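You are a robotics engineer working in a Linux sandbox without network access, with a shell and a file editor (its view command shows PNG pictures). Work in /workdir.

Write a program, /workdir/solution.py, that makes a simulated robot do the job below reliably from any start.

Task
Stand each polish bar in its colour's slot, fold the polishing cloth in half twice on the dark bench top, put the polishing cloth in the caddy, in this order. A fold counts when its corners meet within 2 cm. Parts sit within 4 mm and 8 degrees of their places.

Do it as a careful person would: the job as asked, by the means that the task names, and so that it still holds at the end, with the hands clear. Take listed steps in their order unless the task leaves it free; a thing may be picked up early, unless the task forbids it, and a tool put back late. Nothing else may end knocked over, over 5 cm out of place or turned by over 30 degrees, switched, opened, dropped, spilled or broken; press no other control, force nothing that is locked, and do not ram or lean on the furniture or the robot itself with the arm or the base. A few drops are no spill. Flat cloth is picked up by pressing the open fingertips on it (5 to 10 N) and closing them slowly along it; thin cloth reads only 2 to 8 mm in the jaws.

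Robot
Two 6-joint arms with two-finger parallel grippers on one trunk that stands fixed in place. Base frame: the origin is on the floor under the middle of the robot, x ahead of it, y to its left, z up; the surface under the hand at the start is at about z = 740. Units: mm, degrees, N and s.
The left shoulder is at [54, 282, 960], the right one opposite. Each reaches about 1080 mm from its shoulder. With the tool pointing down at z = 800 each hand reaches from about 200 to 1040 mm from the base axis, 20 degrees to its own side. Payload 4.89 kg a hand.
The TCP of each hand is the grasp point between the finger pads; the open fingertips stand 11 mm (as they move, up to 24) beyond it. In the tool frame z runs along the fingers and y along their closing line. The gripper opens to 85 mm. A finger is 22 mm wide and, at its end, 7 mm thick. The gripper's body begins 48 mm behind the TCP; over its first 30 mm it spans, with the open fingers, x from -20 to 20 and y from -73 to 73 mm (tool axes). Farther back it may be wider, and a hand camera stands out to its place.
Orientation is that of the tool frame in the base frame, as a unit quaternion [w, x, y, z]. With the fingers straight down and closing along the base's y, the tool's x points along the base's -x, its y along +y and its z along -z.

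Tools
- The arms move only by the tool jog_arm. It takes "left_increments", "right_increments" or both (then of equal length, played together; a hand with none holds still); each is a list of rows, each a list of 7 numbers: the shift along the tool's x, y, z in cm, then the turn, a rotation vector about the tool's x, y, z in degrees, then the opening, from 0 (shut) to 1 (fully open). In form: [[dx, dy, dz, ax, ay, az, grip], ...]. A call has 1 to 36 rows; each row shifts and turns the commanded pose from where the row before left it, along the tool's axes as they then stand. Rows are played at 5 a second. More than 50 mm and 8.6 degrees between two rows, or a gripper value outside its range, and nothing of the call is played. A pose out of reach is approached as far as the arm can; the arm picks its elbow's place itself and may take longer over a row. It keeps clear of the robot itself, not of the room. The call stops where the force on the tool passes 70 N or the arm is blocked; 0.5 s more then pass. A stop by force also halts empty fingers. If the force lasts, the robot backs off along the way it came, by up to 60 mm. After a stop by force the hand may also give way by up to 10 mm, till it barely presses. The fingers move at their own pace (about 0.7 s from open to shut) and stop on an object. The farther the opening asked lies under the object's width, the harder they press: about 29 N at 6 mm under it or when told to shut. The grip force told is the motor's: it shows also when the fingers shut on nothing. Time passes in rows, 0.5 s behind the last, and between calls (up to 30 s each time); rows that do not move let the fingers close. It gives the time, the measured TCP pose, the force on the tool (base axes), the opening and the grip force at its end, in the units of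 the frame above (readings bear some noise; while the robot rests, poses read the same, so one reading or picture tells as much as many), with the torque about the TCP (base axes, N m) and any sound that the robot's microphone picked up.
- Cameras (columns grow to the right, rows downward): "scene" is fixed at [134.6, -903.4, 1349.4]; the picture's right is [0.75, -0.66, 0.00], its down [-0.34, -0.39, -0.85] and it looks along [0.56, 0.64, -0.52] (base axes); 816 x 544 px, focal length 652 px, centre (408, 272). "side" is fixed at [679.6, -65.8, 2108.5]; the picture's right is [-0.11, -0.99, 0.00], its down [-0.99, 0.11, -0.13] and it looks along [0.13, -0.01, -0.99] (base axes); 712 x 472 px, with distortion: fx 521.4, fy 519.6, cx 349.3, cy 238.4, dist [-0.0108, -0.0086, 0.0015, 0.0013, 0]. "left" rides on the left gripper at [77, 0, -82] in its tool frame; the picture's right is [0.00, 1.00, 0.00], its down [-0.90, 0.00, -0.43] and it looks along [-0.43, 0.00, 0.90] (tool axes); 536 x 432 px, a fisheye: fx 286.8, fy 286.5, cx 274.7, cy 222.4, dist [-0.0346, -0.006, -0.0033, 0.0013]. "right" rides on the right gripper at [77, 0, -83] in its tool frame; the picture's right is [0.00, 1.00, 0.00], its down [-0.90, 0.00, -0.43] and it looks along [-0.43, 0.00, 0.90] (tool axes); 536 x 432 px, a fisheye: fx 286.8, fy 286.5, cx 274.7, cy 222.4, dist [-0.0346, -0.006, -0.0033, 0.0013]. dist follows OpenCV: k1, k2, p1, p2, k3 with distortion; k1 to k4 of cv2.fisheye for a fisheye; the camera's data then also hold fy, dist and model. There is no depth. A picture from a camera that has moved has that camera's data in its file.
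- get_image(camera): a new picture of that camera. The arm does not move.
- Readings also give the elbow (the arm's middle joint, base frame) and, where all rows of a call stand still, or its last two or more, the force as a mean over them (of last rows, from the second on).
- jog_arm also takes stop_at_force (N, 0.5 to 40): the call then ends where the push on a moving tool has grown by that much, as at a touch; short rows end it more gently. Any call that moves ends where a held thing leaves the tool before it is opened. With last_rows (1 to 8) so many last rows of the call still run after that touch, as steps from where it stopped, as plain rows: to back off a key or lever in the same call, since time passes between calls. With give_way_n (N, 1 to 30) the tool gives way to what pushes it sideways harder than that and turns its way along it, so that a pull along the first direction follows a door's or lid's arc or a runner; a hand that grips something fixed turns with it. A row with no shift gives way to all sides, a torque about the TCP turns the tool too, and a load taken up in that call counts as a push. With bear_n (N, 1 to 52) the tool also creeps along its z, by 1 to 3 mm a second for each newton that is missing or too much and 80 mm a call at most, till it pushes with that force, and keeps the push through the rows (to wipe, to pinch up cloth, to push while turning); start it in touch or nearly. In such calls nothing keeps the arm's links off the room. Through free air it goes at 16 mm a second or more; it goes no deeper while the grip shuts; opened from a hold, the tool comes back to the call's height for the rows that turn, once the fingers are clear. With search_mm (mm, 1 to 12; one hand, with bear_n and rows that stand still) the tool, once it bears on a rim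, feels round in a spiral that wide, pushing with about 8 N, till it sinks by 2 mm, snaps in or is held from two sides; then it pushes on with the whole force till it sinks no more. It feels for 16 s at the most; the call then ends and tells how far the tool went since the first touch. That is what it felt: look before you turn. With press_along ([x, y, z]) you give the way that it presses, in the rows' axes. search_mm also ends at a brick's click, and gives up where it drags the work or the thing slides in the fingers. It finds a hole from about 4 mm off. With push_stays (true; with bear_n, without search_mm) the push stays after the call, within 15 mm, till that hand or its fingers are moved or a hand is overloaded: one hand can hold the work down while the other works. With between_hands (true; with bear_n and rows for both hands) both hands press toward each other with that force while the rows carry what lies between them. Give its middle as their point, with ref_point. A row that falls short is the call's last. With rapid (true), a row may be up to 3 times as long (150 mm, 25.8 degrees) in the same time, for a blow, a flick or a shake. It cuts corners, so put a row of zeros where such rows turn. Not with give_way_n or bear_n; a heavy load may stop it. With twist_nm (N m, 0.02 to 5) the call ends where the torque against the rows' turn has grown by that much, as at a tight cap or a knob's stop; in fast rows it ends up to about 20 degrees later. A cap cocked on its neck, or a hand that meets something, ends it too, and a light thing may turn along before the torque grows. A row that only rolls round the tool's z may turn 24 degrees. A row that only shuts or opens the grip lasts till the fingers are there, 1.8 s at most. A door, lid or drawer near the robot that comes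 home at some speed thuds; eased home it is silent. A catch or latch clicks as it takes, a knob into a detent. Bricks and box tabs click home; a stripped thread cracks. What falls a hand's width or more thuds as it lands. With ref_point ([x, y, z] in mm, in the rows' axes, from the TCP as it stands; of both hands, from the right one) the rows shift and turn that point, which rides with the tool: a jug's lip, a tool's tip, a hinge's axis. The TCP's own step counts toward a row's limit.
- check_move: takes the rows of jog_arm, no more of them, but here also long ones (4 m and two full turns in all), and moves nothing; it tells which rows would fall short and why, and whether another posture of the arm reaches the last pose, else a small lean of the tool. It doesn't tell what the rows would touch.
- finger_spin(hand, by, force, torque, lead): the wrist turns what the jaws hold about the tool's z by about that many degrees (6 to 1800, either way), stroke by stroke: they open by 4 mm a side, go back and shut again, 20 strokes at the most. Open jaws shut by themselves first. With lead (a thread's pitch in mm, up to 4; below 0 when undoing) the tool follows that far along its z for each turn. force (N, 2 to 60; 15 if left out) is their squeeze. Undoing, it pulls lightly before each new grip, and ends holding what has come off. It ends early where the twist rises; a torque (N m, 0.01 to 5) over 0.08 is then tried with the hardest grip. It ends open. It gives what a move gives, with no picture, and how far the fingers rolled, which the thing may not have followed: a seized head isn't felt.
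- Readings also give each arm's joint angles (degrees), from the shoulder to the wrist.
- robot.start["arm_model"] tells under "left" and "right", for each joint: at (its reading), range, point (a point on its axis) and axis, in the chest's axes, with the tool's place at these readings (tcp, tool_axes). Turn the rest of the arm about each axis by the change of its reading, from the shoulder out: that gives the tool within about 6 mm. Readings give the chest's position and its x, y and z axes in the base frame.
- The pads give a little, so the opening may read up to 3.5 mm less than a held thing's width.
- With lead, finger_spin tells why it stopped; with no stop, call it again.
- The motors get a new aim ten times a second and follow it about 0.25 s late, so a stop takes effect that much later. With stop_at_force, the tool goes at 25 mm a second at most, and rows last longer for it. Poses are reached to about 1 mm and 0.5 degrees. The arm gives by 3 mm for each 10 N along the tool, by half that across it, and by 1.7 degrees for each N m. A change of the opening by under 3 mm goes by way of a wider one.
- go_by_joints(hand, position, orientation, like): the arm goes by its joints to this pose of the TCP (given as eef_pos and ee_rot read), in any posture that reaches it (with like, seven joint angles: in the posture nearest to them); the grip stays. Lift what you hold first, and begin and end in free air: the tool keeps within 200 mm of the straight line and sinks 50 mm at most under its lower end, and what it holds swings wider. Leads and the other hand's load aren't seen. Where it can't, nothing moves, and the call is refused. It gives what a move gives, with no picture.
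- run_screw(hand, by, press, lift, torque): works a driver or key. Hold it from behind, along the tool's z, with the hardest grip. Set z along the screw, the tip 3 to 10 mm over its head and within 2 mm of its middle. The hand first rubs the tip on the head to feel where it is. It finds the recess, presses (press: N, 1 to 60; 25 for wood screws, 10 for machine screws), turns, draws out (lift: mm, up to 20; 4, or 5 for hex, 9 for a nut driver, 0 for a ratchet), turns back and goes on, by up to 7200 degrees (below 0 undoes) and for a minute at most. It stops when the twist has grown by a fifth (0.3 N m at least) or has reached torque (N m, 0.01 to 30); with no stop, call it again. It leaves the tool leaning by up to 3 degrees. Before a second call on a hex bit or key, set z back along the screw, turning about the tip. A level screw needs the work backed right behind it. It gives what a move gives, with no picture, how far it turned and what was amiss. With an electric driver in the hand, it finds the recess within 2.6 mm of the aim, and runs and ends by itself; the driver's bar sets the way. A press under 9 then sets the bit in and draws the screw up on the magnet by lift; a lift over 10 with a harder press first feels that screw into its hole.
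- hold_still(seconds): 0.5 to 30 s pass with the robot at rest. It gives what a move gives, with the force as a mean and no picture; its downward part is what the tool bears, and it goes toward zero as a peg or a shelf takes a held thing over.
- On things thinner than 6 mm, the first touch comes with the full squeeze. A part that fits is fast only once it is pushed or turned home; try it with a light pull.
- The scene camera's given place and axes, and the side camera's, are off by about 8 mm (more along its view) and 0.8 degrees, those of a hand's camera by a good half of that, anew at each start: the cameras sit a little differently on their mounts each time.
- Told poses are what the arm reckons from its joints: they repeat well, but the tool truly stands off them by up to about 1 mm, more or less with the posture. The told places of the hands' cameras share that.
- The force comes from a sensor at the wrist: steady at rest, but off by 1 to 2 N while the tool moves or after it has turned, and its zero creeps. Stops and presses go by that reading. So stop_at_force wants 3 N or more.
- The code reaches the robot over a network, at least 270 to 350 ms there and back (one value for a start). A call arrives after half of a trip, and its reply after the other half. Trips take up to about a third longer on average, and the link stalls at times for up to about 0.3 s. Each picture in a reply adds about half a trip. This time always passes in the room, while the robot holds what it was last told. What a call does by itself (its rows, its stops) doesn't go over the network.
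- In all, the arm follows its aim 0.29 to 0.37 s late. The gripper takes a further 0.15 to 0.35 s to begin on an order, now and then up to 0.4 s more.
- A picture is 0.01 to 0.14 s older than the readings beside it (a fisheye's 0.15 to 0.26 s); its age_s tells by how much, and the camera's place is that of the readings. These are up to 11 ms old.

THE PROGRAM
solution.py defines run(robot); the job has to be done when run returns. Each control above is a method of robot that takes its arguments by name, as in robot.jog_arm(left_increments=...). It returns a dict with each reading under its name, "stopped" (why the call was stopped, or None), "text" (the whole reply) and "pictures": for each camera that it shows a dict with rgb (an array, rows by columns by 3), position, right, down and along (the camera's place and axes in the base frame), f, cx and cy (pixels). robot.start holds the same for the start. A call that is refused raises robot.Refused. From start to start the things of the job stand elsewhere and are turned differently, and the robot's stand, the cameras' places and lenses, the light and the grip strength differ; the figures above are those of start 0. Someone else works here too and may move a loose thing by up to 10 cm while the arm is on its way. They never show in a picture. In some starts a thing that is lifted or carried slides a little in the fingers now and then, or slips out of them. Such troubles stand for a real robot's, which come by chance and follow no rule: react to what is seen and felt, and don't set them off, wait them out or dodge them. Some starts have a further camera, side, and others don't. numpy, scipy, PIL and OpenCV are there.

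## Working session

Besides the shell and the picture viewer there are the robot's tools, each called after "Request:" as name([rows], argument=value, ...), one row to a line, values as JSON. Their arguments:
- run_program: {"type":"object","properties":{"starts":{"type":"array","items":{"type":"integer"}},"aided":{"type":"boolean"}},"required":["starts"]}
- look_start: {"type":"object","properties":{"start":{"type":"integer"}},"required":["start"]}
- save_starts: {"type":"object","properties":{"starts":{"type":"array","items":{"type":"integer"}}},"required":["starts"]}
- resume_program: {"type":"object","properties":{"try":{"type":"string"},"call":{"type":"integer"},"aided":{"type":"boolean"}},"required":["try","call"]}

Start 0 reads:
time: 0.0
left_eef_pos: [574.2, 261.1, 1081.6]
left_ee_rot: [0.0, 0.001, 1.0, 0.0]
left_wrist_force: [0.0, 0.0, 0.0]
left_moment: [0.0, 0.0, 0.0]
left_gripper_width: 85.2
left_gripper_force: 0.1
left_joint angles: [2.7, 4.5, 0.0, 94.3, 98.8, 90.0, 2.7]
left_elbow: [93.2, 411.0, 1384.0]
right_eef_pos: [710.8, -302.9, 983.4]
right_ee_rot: [0.0, 0.001, 1.0, 0.0]
right_wrist_force: [0.0, 0.0, 0.0]
right_moment: [0.0, 0.0, 0.0]
right_gripper_width: 85.2
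right_gripper_force: 0.0
right_joint angles: [-1.5, 24.3, 0.0, 83.8, 108.1, 90.0, -1.4]
right_elbow: [235.0, -418.3, 1347.1]
chest position: [0.0, 0.1, 960.0]
chest axes: [[1.0, -0.0004, 0.0], [0.0004, 1.0, 0.0], [0.0, 0.0, 1.0]]
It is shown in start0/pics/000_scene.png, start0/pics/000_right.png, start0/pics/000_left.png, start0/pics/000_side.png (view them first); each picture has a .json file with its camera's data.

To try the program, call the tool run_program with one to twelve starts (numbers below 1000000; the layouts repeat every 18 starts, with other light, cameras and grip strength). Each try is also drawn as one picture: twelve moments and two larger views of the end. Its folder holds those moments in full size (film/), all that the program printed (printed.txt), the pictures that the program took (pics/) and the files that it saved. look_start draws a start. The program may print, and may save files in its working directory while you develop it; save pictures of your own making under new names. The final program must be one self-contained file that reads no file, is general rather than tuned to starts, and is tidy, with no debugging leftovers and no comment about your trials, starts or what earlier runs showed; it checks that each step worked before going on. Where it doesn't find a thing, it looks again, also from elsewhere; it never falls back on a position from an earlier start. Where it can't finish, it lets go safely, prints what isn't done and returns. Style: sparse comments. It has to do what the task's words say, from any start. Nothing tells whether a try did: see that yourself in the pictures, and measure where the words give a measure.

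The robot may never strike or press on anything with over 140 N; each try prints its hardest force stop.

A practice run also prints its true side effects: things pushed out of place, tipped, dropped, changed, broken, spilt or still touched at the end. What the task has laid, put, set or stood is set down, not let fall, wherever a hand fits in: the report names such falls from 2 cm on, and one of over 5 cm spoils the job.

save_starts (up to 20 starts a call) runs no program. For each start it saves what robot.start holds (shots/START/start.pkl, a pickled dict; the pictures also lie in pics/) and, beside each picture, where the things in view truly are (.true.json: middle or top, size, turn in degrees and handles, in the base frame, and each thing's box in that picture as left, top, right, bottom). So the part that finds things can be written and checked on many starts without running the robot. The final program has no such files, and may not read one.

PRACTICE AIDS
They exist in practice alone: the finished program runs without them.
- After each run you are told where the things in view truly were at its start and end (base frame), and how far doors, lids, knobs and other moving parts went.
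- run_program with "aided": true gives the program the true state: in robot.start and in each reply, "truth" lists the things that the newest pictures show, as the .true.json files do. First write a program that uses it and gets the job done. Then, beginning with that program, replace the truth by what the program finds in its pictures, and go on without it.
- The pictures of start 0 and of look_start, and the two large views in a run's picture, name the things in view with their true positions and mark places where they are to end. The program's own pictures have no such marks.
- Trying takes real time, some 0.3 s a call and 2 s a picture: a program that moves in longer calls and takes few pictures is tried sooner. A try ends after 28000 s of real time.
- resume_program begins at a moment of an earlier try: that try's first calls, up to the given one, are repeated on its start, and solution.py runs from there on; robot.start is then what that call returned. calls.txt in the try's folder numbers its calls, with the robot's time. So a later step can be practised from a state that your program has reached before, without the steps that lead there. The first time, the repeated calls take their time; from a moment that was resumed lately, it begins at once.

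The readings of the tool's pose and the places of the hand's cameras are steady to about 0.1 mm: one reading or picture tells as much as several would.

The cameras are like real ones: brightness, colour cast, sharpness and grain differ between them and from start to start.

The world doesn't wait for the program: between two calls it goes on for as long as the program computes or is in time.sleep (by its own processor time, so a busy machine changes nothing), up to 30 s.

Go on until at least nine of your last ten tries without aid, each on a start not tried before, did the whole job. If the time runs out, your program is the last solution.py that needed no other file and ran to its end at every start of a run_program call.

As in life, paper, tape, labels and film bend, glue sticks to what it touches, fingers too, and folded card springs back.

```bash
cd /workdir; ls -laR . | head -50; cat start0/pics/*.json; nproc; free -g; python3 -c "import cv2, numpy, scipy; print(cv2.__version__, numpy.__version__, scipy.__version__)"; pip list 2>/dev/null
```

```text
.:
total 16
drwxr-xr-x  4 agent agent 4096 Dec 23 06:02 .
drwxr-xr-x 22 root  root  4096 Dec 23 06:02 ..
drwxr-xr-x  2 agent agent 4096 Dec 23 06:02 pics
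drwxr-xr-x  3 agent agent 4096 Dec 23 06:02 start0

./pics:
total 8
drwxr-xr-x 2 agent agent 4096 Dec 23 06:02 .
drwxr-xr-x 4 agent agent 4096 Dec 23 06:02 ..

./start0:
total 12
drwxr-xr-x 3 agent agent 4096 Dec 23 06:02 .
drwxr-xr-x 4 agent agent 4096 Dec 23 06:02 ..
drwxr-xr-x 2 agent agent 4096 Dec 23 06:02 pics

./start0/pics:
total 1780
drwxr-xr-x 2 agent agent   4096 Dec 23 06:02 .
drwxr-xr-x 3 agent agent   4096 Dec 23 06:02 ..
-rw-r--r-- 1 agent agent    271 Jan  1  1970 000_left.json
-rw-r--r-- 1 agent agent 278457 Jan  1  1970 000_left.png
-rw-r--r-- 1 agent agent    269 Jan  1  1970 000_right.json
-rw-r--r-- 1 agent agent 325789 Jan  1  1970 000_right.png
-rw-r--r-- 1 agent agent    196 Jan  1  1970 000_scene.json
-rw-r--r-- 1 agent agent 681696 Jan  1  1970 000_scene.png
-rw-r--r-- 1 agent agent    274 Jan  1  1970 000_side.json
-rw-r--r-- 1 agent agent 505692 Jan  1  1970 000_side.png
{"position": [497.5, 261.5, 1164.2], "right": [-0.0002, 1.0, 0.0004], "down": [0.9031, -0.0001, 0.4293], "along": [0.4293, 0.0005, -0.9031], "f": 286.8, "cx": 274.7, "cy": 222.4, "fy": 286.5, "dist": [-0.0346, -0.006, -0.0033, 0.0013], "model": "fisheye", "age_s": 0.194}{"position": [633.8, -302.3, 1066.2], "right": [-0.0002, 1.0, 0.001], "down": [0.9033, -0.0002, 0.4289], "along": [0.4289, 0.001, -0.9033], "f": 286.8, "cx": 274.7, "cy": 222.4, "fy": 286.5, "dist": [-0.0346, -0.006, -0.0033, 0.0013], "model": "fisheye", "age_s": 0.24}{"position": [134.6, -903.4, 1349.4], "right": [0.7522, -0.659, 0.0], "down": [-0.3449, -0.3937, -0.8521], "along": [0.5615, 0.6409, -0.5234], "f": 652.0, "cx": 408.0, "cy": 272.0, "age_s": 0.037}{"position": [679.6, -65.8, 2108.5], "right": [-0.1121, -0.9937, 0.0], "down": [-0.9858, 0.1112, -0.126], "along": [0.1253, -0.0141, -0.992], "f": 521.4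, "cx": 349.3, "cy": 238.4, "fy": 519.6, "dist": [-0.0108, -0.0086, 0.0015, 0.0013, 0], "model": "radial", "age_s": 0.049}2
               total        used        free      shared  buff/cache   available
Mem:               3           0           3           0           0           3
Swap:              0           0           0
4.12.0 2.3.5 1.16.1
```

View /workdir/start0/pics/000_scene.png

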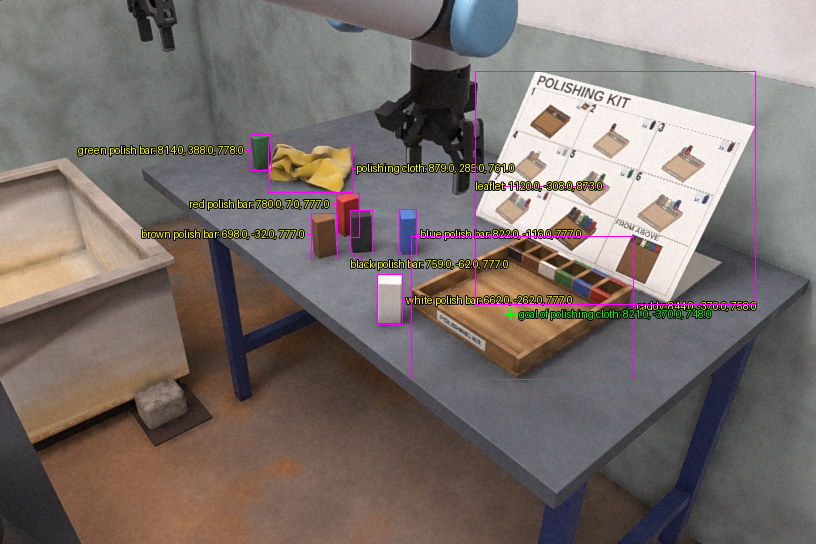

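View /workdir/start0/pics/000_right.png

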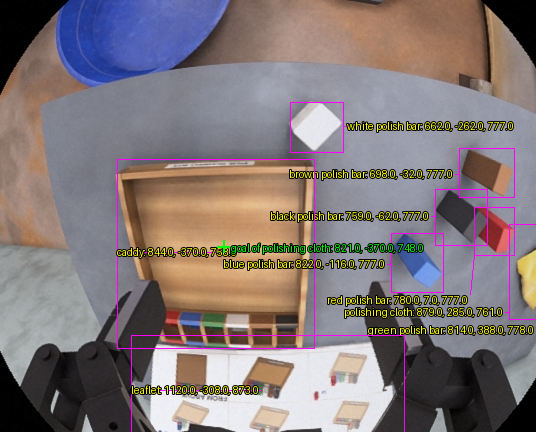

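View /workdir/start0/pics/000_left.png

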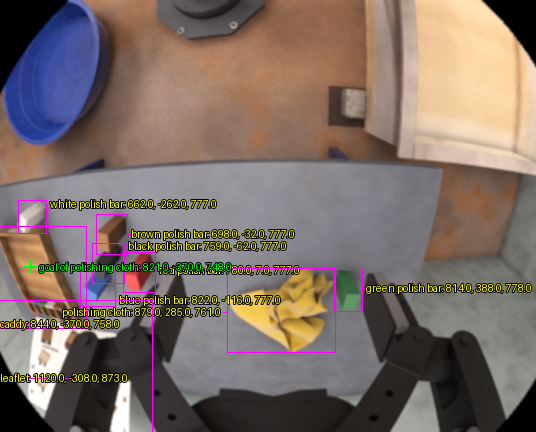

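View /workdir/start0/pics/000_side.png

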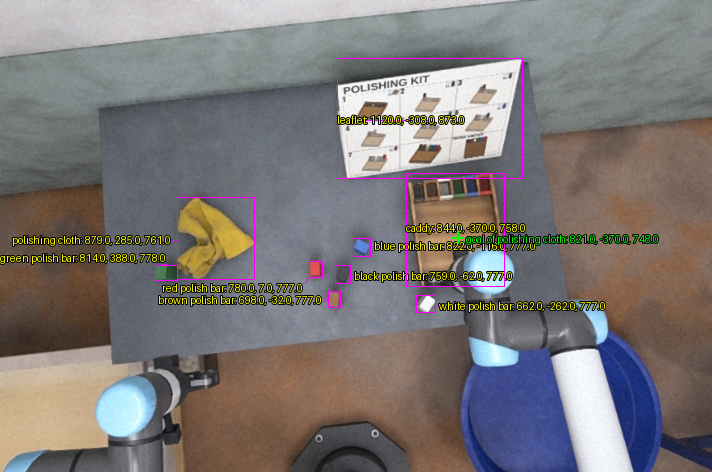

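Request:
save_starts(starts=[0,1,2,3,4,5,6,7,8,9,10,11,12,13,14,15,16,17])

```text
shots/0: start.pkl, pics/000_scene.true.json, pics/000_right.true.json, pics/000_left.true.json, pics/000_side.true.json
shots/1: start.pkl, pics/000_scene.true.json, pics/000_right.true.json, pics/000_left.true.json, pics/000_side.true.json
shots/2: start.pkl, pics/000_scene.true.json, pics/000_right.true.json, pics/000_left.true.json, pics/000_side.true.json
shots/3: start.pkl, pics/000_scene.true.json, pics/000_right.true.json, pics/000_left.true.json, pics/000_side.true.json
shots/4: start.pkl, pics/000_scene.true.json, pics/000_right.true.json, pics/000_left.true.json, pics/000_side.true.json
shots/5: start.pkl, pics/000_scene.true.json, pics/000_right.true.json, pics/000_left.true.json, pics/000_side.true.json
shots/6: start.pkl, pics/000_scene.true.json, pics/000_right.true.json, pics/000_left.true.json, pics/000_side.true.json
shots/7: start.pkl, pics/000_scene.true.json, pics/000_right.true.json, pics/000_left.true.json, pics/000_side.true.json
shots/8: start.pkl, pics/000_scene.true.json, pics/000_right.true.json, pics/000_left.true.json, pics/000_side.true.json
shots/9: start.pkl, pics/000_scene.true.json, pics/000_right.true.json, pics/000_left.true.json, pics/000_side.true.json
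shots/10: start.pkl, pics/000_scene.true.json, pics/000_right.true.json, pics/000_left.true.json, pics/000_side.true.json
shots/11: start.pkl, pics/000_scene.true.json, pics/000_right.true.json, pics/000_left.true.json, pics/000_side.true.json
shots/12: start.pkl, pics/000_scene.true.json, pics/000_right.true.json, pics/000_left.true.json, pics/000_side.true.json
shots/13: start.pkl, pics/000_scene.true.json, pics/000_right.true.json, pics/000_left.true.json, pics/000_side.true.json
shots/14: start.pkl, pics/000_scene.true.json, pics/000_right.true.json, pics/000_left.true.json, pics/000_side.true.json
shots/15: start.pkl, pics/000_scene.true.json, pics/000_right.true.json, pics/000_left.true.json, pics/000_side.true.json
shots/16: start.pkl, pics/000_scene.true.json, pics/000_right.true.json, pics/000_left.true.json, pics/000_side.true.json
shots/17: start.pkl, pics/000_scene.true.json, pics/000_right.true.json, pics/000_left.true.json, pics/000_side.true.json
```

```bash
cd /workdir; ls shots/0 shots/0/pics; cat shots/0/pics/000_scene.true.json; echo; python3 -c "
import pickle
s=pickle.load(open('shots/0/start.pkl','rb'))
for k,v in s.items():
    if k=='pictures':
        for c,p in v.items(): print(c,{a:(b.shape if a=='rgb' else b) for a,b in p.items()})
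    else: print(k,':',v)
"; python3 -V; python3 -c "import matplotlib" ; python3 -c "import numba"; which gcc g++ cc
```

```text
shots/0:
pics
start.pkl

shots/0/pics:
000_left.json
000_left.png
000_left.true.json
000_right.json
000_right.png
000_right.true.json
000_scene.json
000_scene.png
000_scene.true.json
000_side.json
000_side.png
000_side.true.json
{"time_s": 0.0, "things": [{"name": "black polish bar", "centre": [759.0, -62.0, 777.0], "size": [26.0, 36.0, 75.0], "yaw": 61.0, "tilt": 0, "foot_top_z": [740.0, 815.0], "box": [350, 210, 372, 253]}, {"name": "brown polish bar", "centre": [698.0, -32.0, 777.0], "size": [26.0, 36.0, 75.0], "yaw": 78.0, "tilt": 0, "foot_top_z": [740.0, 815.0], "box": [311, 213, 337, 259]}, {"name": "white polish bar", "centre": [662.0, -262.0, 777.0], "size": [26.0, 36.0, 75.0], "yaw": -132.0, "tilt": 0, "foot_top_z": [740.0, 815.0], "box": [377, 274, 402, 324]}, {"name": "green polish bar", "centre": [814.0, 388.0, 778.0], "size": [26.0, 36.0, 75.0], "yaw": 83.0, "tilt": 2, "foot_top_z": [740.0, 816.0], "box": [250, 134, 271, 170]}, {"name": "blue polish bar", "centre": [822.0, -116.0, 777.0], "size": [26.0, 36.0, 75.0], "yaw": 146.0, "tilt": 0, "foot_top_z": [740.0, 815.0], "box": [399, 209, 416, 255]}, {"name": "red polish bar", "centre": [780.0, 7.0, 777.0], "size": [26.0, 36.0, 75.0], "yaw": -92.0, "tilt": 0, "foot_top_z": [740.0, 815.0], "box": [336, 193, 359, 237]}, {"name": "polishing cloth", "centre": [879.0, 285.0, 761.0], "corners": [[869.0, 163.0, 741.0], [1006.0, 304.0, 764.0], [983.0, 351.0, 741.0], [795.0, 328.0, 741.0]], "top_z": 805.0, "own_corners": [[825.0, 374.0, 741.0], [832.0, 270.0, 743.0], [834.0, 236.0, 750.0], [983.0, 351.0, 741.0]], "lies_open": 0.25, "box": [268, 143, 352, 192]}, {"name": "dark bench top", "top":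 [945.0, -40.0, 740.0], "size": [1190.0, 690.0], "yaw": -90.0}, {"name": "caddy", "top": [821.0, -370.0, 748.0], "size": [208.0, 212.0], "yaw": -90.0}, {"name": "caddy", "centre": [844.0, -370.0, 758.0], "size": [224.0, 274.0, 36.0], "yaw": -90.0, "tilt": 0, "foot_top_z": [740.0, 776.0], "box": [411, 236, 633, 379]}, {"name": "leaflet", "centre": [1120.0, -308.0, 873.0], "size": [420.0, 193.0, 265.0], "yaw": -88.0, "tilt": 0, "foot_top_z": [740.0, 1005.0], "box": [475, 71, 755, 304]}]}
stopped : None
text : time: 0.0
left_eef_pos: [574.2, 261.1, 1081.6]
left_ee_rot: [0.0, 0.001, 1.0, 0.0]
left_wrist_force: [0.0, 0.0, 0.0]
left_moment: [0.0, 0.0, 0.0]
left_gripper_width: 85.2
left_gripper_force: 0.1
left_joint angles: [2.7, 4.5, 0.0, 94.3, 98.8, 90.0, 2.7]
left_elbow: [93.2, 411.0, 1384.0]
right_eef_pos: [710.8, -302.9, 983.4]
right_ee_rot: [0.0, 0.001, 1.0, 0.0]
right_wrist_force: [0.0, 0.0, 0.0]
right_moment: [0.0, 0.0, 0.0]
right_gripper_width: 85.2
right_gripper_force: 0.0
right_joint angles: [-1.5, 24.3, 0.0, 83.8, 108.1, 90.0, -1.4]
right_elbow: [235.0, -418.3, 1347.1]
chest position: [0.0, 0.1, 960.0]
chest axes: [[1.0, -0.0004, 0.0], [0.0004, 1.0, 0.0], [0.0, 0.0, 1.0]]
time : 0.0
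left_eef_pos : [574.2, 261.1, 1081.6]
left_ee_rot : [0.0, 0.001, 1.0, 0.0]
left_wrist_force : [0.0, 0.0, 0.0]
left_moment : [0.0, 0.0, 0.0]
left_gripper_width : 85.2
left_gripper_force : 0.1
left_joint angles : [2.7, 4.5, 0.0, 94.3, 98.8, 90.0, 2.7]
left_elbow : [93.2, 411.0, 1384.0]
right_eef_pos : [710.8, -302.9, 983.4]
right_ee_rot : [0.0, 0.001, 1.0, 0.0]
right_wrist_force : [0.0, 0.0, 0.0]
right_moment : [0.0, 0.0, 0.0]
right_gripper_width : 85.2
right_gripper_force : 0.0
right_joint angles : [-1.5, 24.3, 0.0, 83.8, 108.1, 90.0, -1.4]
right_elbow : [235.0, -418.3, 1347.1]
chest position : [0.0, 0.1, 960.0]
chest axes : [[1.0, -0.0004, 0.0], [0.0004, 1.0, 0.0], [0.0, 0.0, 1.0]]
scene {'position': array([ 134.6, -903.4, 1349.4]), 'right': array([ 0.7522, -0.659 ,  0.    ]), 'down': array([-0.3449, -0.3937, -0.8521]), 'along': array([ 0.5615,  0.6409, -0.5234]), 'f': 652.0, 'cx': 408.0, 'cy': 272.0, 'age_s': 0.037, 'rgb': (544, 816, 3)}
right {'position': array([ 633.8, -302.3, 1066.2]), 'right': array([-2.e-04,  1.e+00,  1.e-03]), 'down': array([ 9.033e-01, -2.000e-04,  4.289e-01]), 'along': array([ 0.4289,  0.001 , -0.9033]), 'f': 286.8, 'cx': 274.7, 'cy': 222.4, 'fy': 286.5, 'dist': array([-0.0346, -0.006 , -0.0033,  0.0013]), 'model': 'fisheye', 'age_s': 0.24, 'rgb': (432, 536, 3)}
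left {'position': array([ 497.5,  261.5, 1164.2]), 'right': array([-2.e-04,  1.e+00,  4.e-04]), 'down': array([ 9.031e-01, -1.000e-04,  4.293e-01]), 'along': array([ 4.293e-01,  5.000e-04, -9.031e-01]), 'f': 286.8, 'cx': 274.7, 'cy': 222.4, 'fy': 286.5, 'dist': array([-0.0346, -0.006 , -0.0033,  0.0013]), 'model': 'fisheye', 'age_s': 0.194, 'rgb': (432, 536, 3)}
side {'position': array([ 679.6,  -65.8, 2108.5]), 'right': array([-0.1121, -0.9937,  0.    ]), 'down': array([-0.9858,  0.1112, -0.126 ]), 'along': array([ 0.1253, -0.0141, -0.992 ]), 'f': 521.4, 'cx': 349.3, 'cy': 238.4, 'fy': 519.6, 'dist': array([-0.0108, -0.0086,  0.0015,  0.0013,  0.    ]), 'model': 'radial', 'age_s': 0.049, 'rgb': (472, 712, 3)}
arm_model : {'left': {'at': [2.71, 4.52, 0.0, 94.29, 98.84, 89.99, 2.68], 'range': [[-170.0, 170.0], [-95.0, 112.0], [0.0, 0.0], [2.0, 164.0], [-66.0, 273.0], [-170.0, 170.0], [-175.0, 175.0]], 'point': [[60.0, 420.0, 0.0], [53.5, 282.2, 0.0], [53.5, 282.2, 0.0], [93.2, 411.4, 423.7], [480.1, 393.1, 363.6], [474.1, 266.3, 363.6], [574.0, 261.5, 263.7]], 'axis': [[0.0, 0.0, -1.0], [0.0472, 0.9989, 0.0], [0.0, 0.0, 0.0], [0.0472, 0.9989, 0.0], [-0.0472, -0.9989, 0.0], [0.9989, -0.0472, 0.0005], [-0.0005, 0.0003, 1.0]], 'slides': [False, False, False, False, False, False, False], 'tcp': [574.1, 261.5, 121.6], 'tool_axes': [[-1.0, 0.0005, -0.0005], [0.0005, 1.0, -0.0003], [0.0005, -0.0003, -1.0]]}, 'right': {'at': [-1.46, 24.32, 0.0, 83.77, 108.08, 90.01, -1.42], 'range': [[-170.0, 170.0], [-95.0, 112.0], [0.0, 0.0], [2.0, 164.0], [-66.0, 273.0], [-170.0, 170.0], [-175.0, 175.0]], 'point': [[60.0, -420.0, 0.0], [63.5, -282.0, 0.0], [63.5, -282.0, 0.0], [235.2, -417.5, 387.3], [607.7, -426.9, 265.6], [610.9, -300.0, 265.6], [710.8, -302.5, 165.5]], 'axis': [[0.0, 0.0, 1.0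], [0.0254, 0.9997, 0.0], [0.0, 0.0, 0.0], [0.0254, 0.9997, 0.0], [-0.0254, -0.9997, 0.0], [-0.9997, 0.0254, 0.0001], [-0.0001, -0.0002, -1.0]], 'slides': [False, False, False, False, False, False, False], 'tcp': [710.8, -302.6, 23.5], 'tool_axes': [[-1.0, 0.0006, 0.0001], [0.0006, 1.0, -0.0002], [-0.0001, -0.0002, -1.0]]}}
Python 3.13.15Traceback (most recent call last):
  File "<string>", line 1, in <module>
    import matplotlib
ModuleNotFoundError: No module named 'matplotlib'
Traceback (most recent call last):
  File "<string>", line 1, in <module>
    import numba
ModuleNotFoundError: No module named 'numba'
which: no gcc in (/usr/local/sbin:/usr/local/bin:/usr/sbin:/usr/bin:/sbin:/bin)
which: no g++ in (/usr/local/sbin:/usr/local/bin:/usr/sbin:/usr/bin:/sbin:/bin)
which: no cc in (/usr/local/sbin:/usr/local/bin:/usr/sbin:/usr/bin:/sbin:/bin)
```

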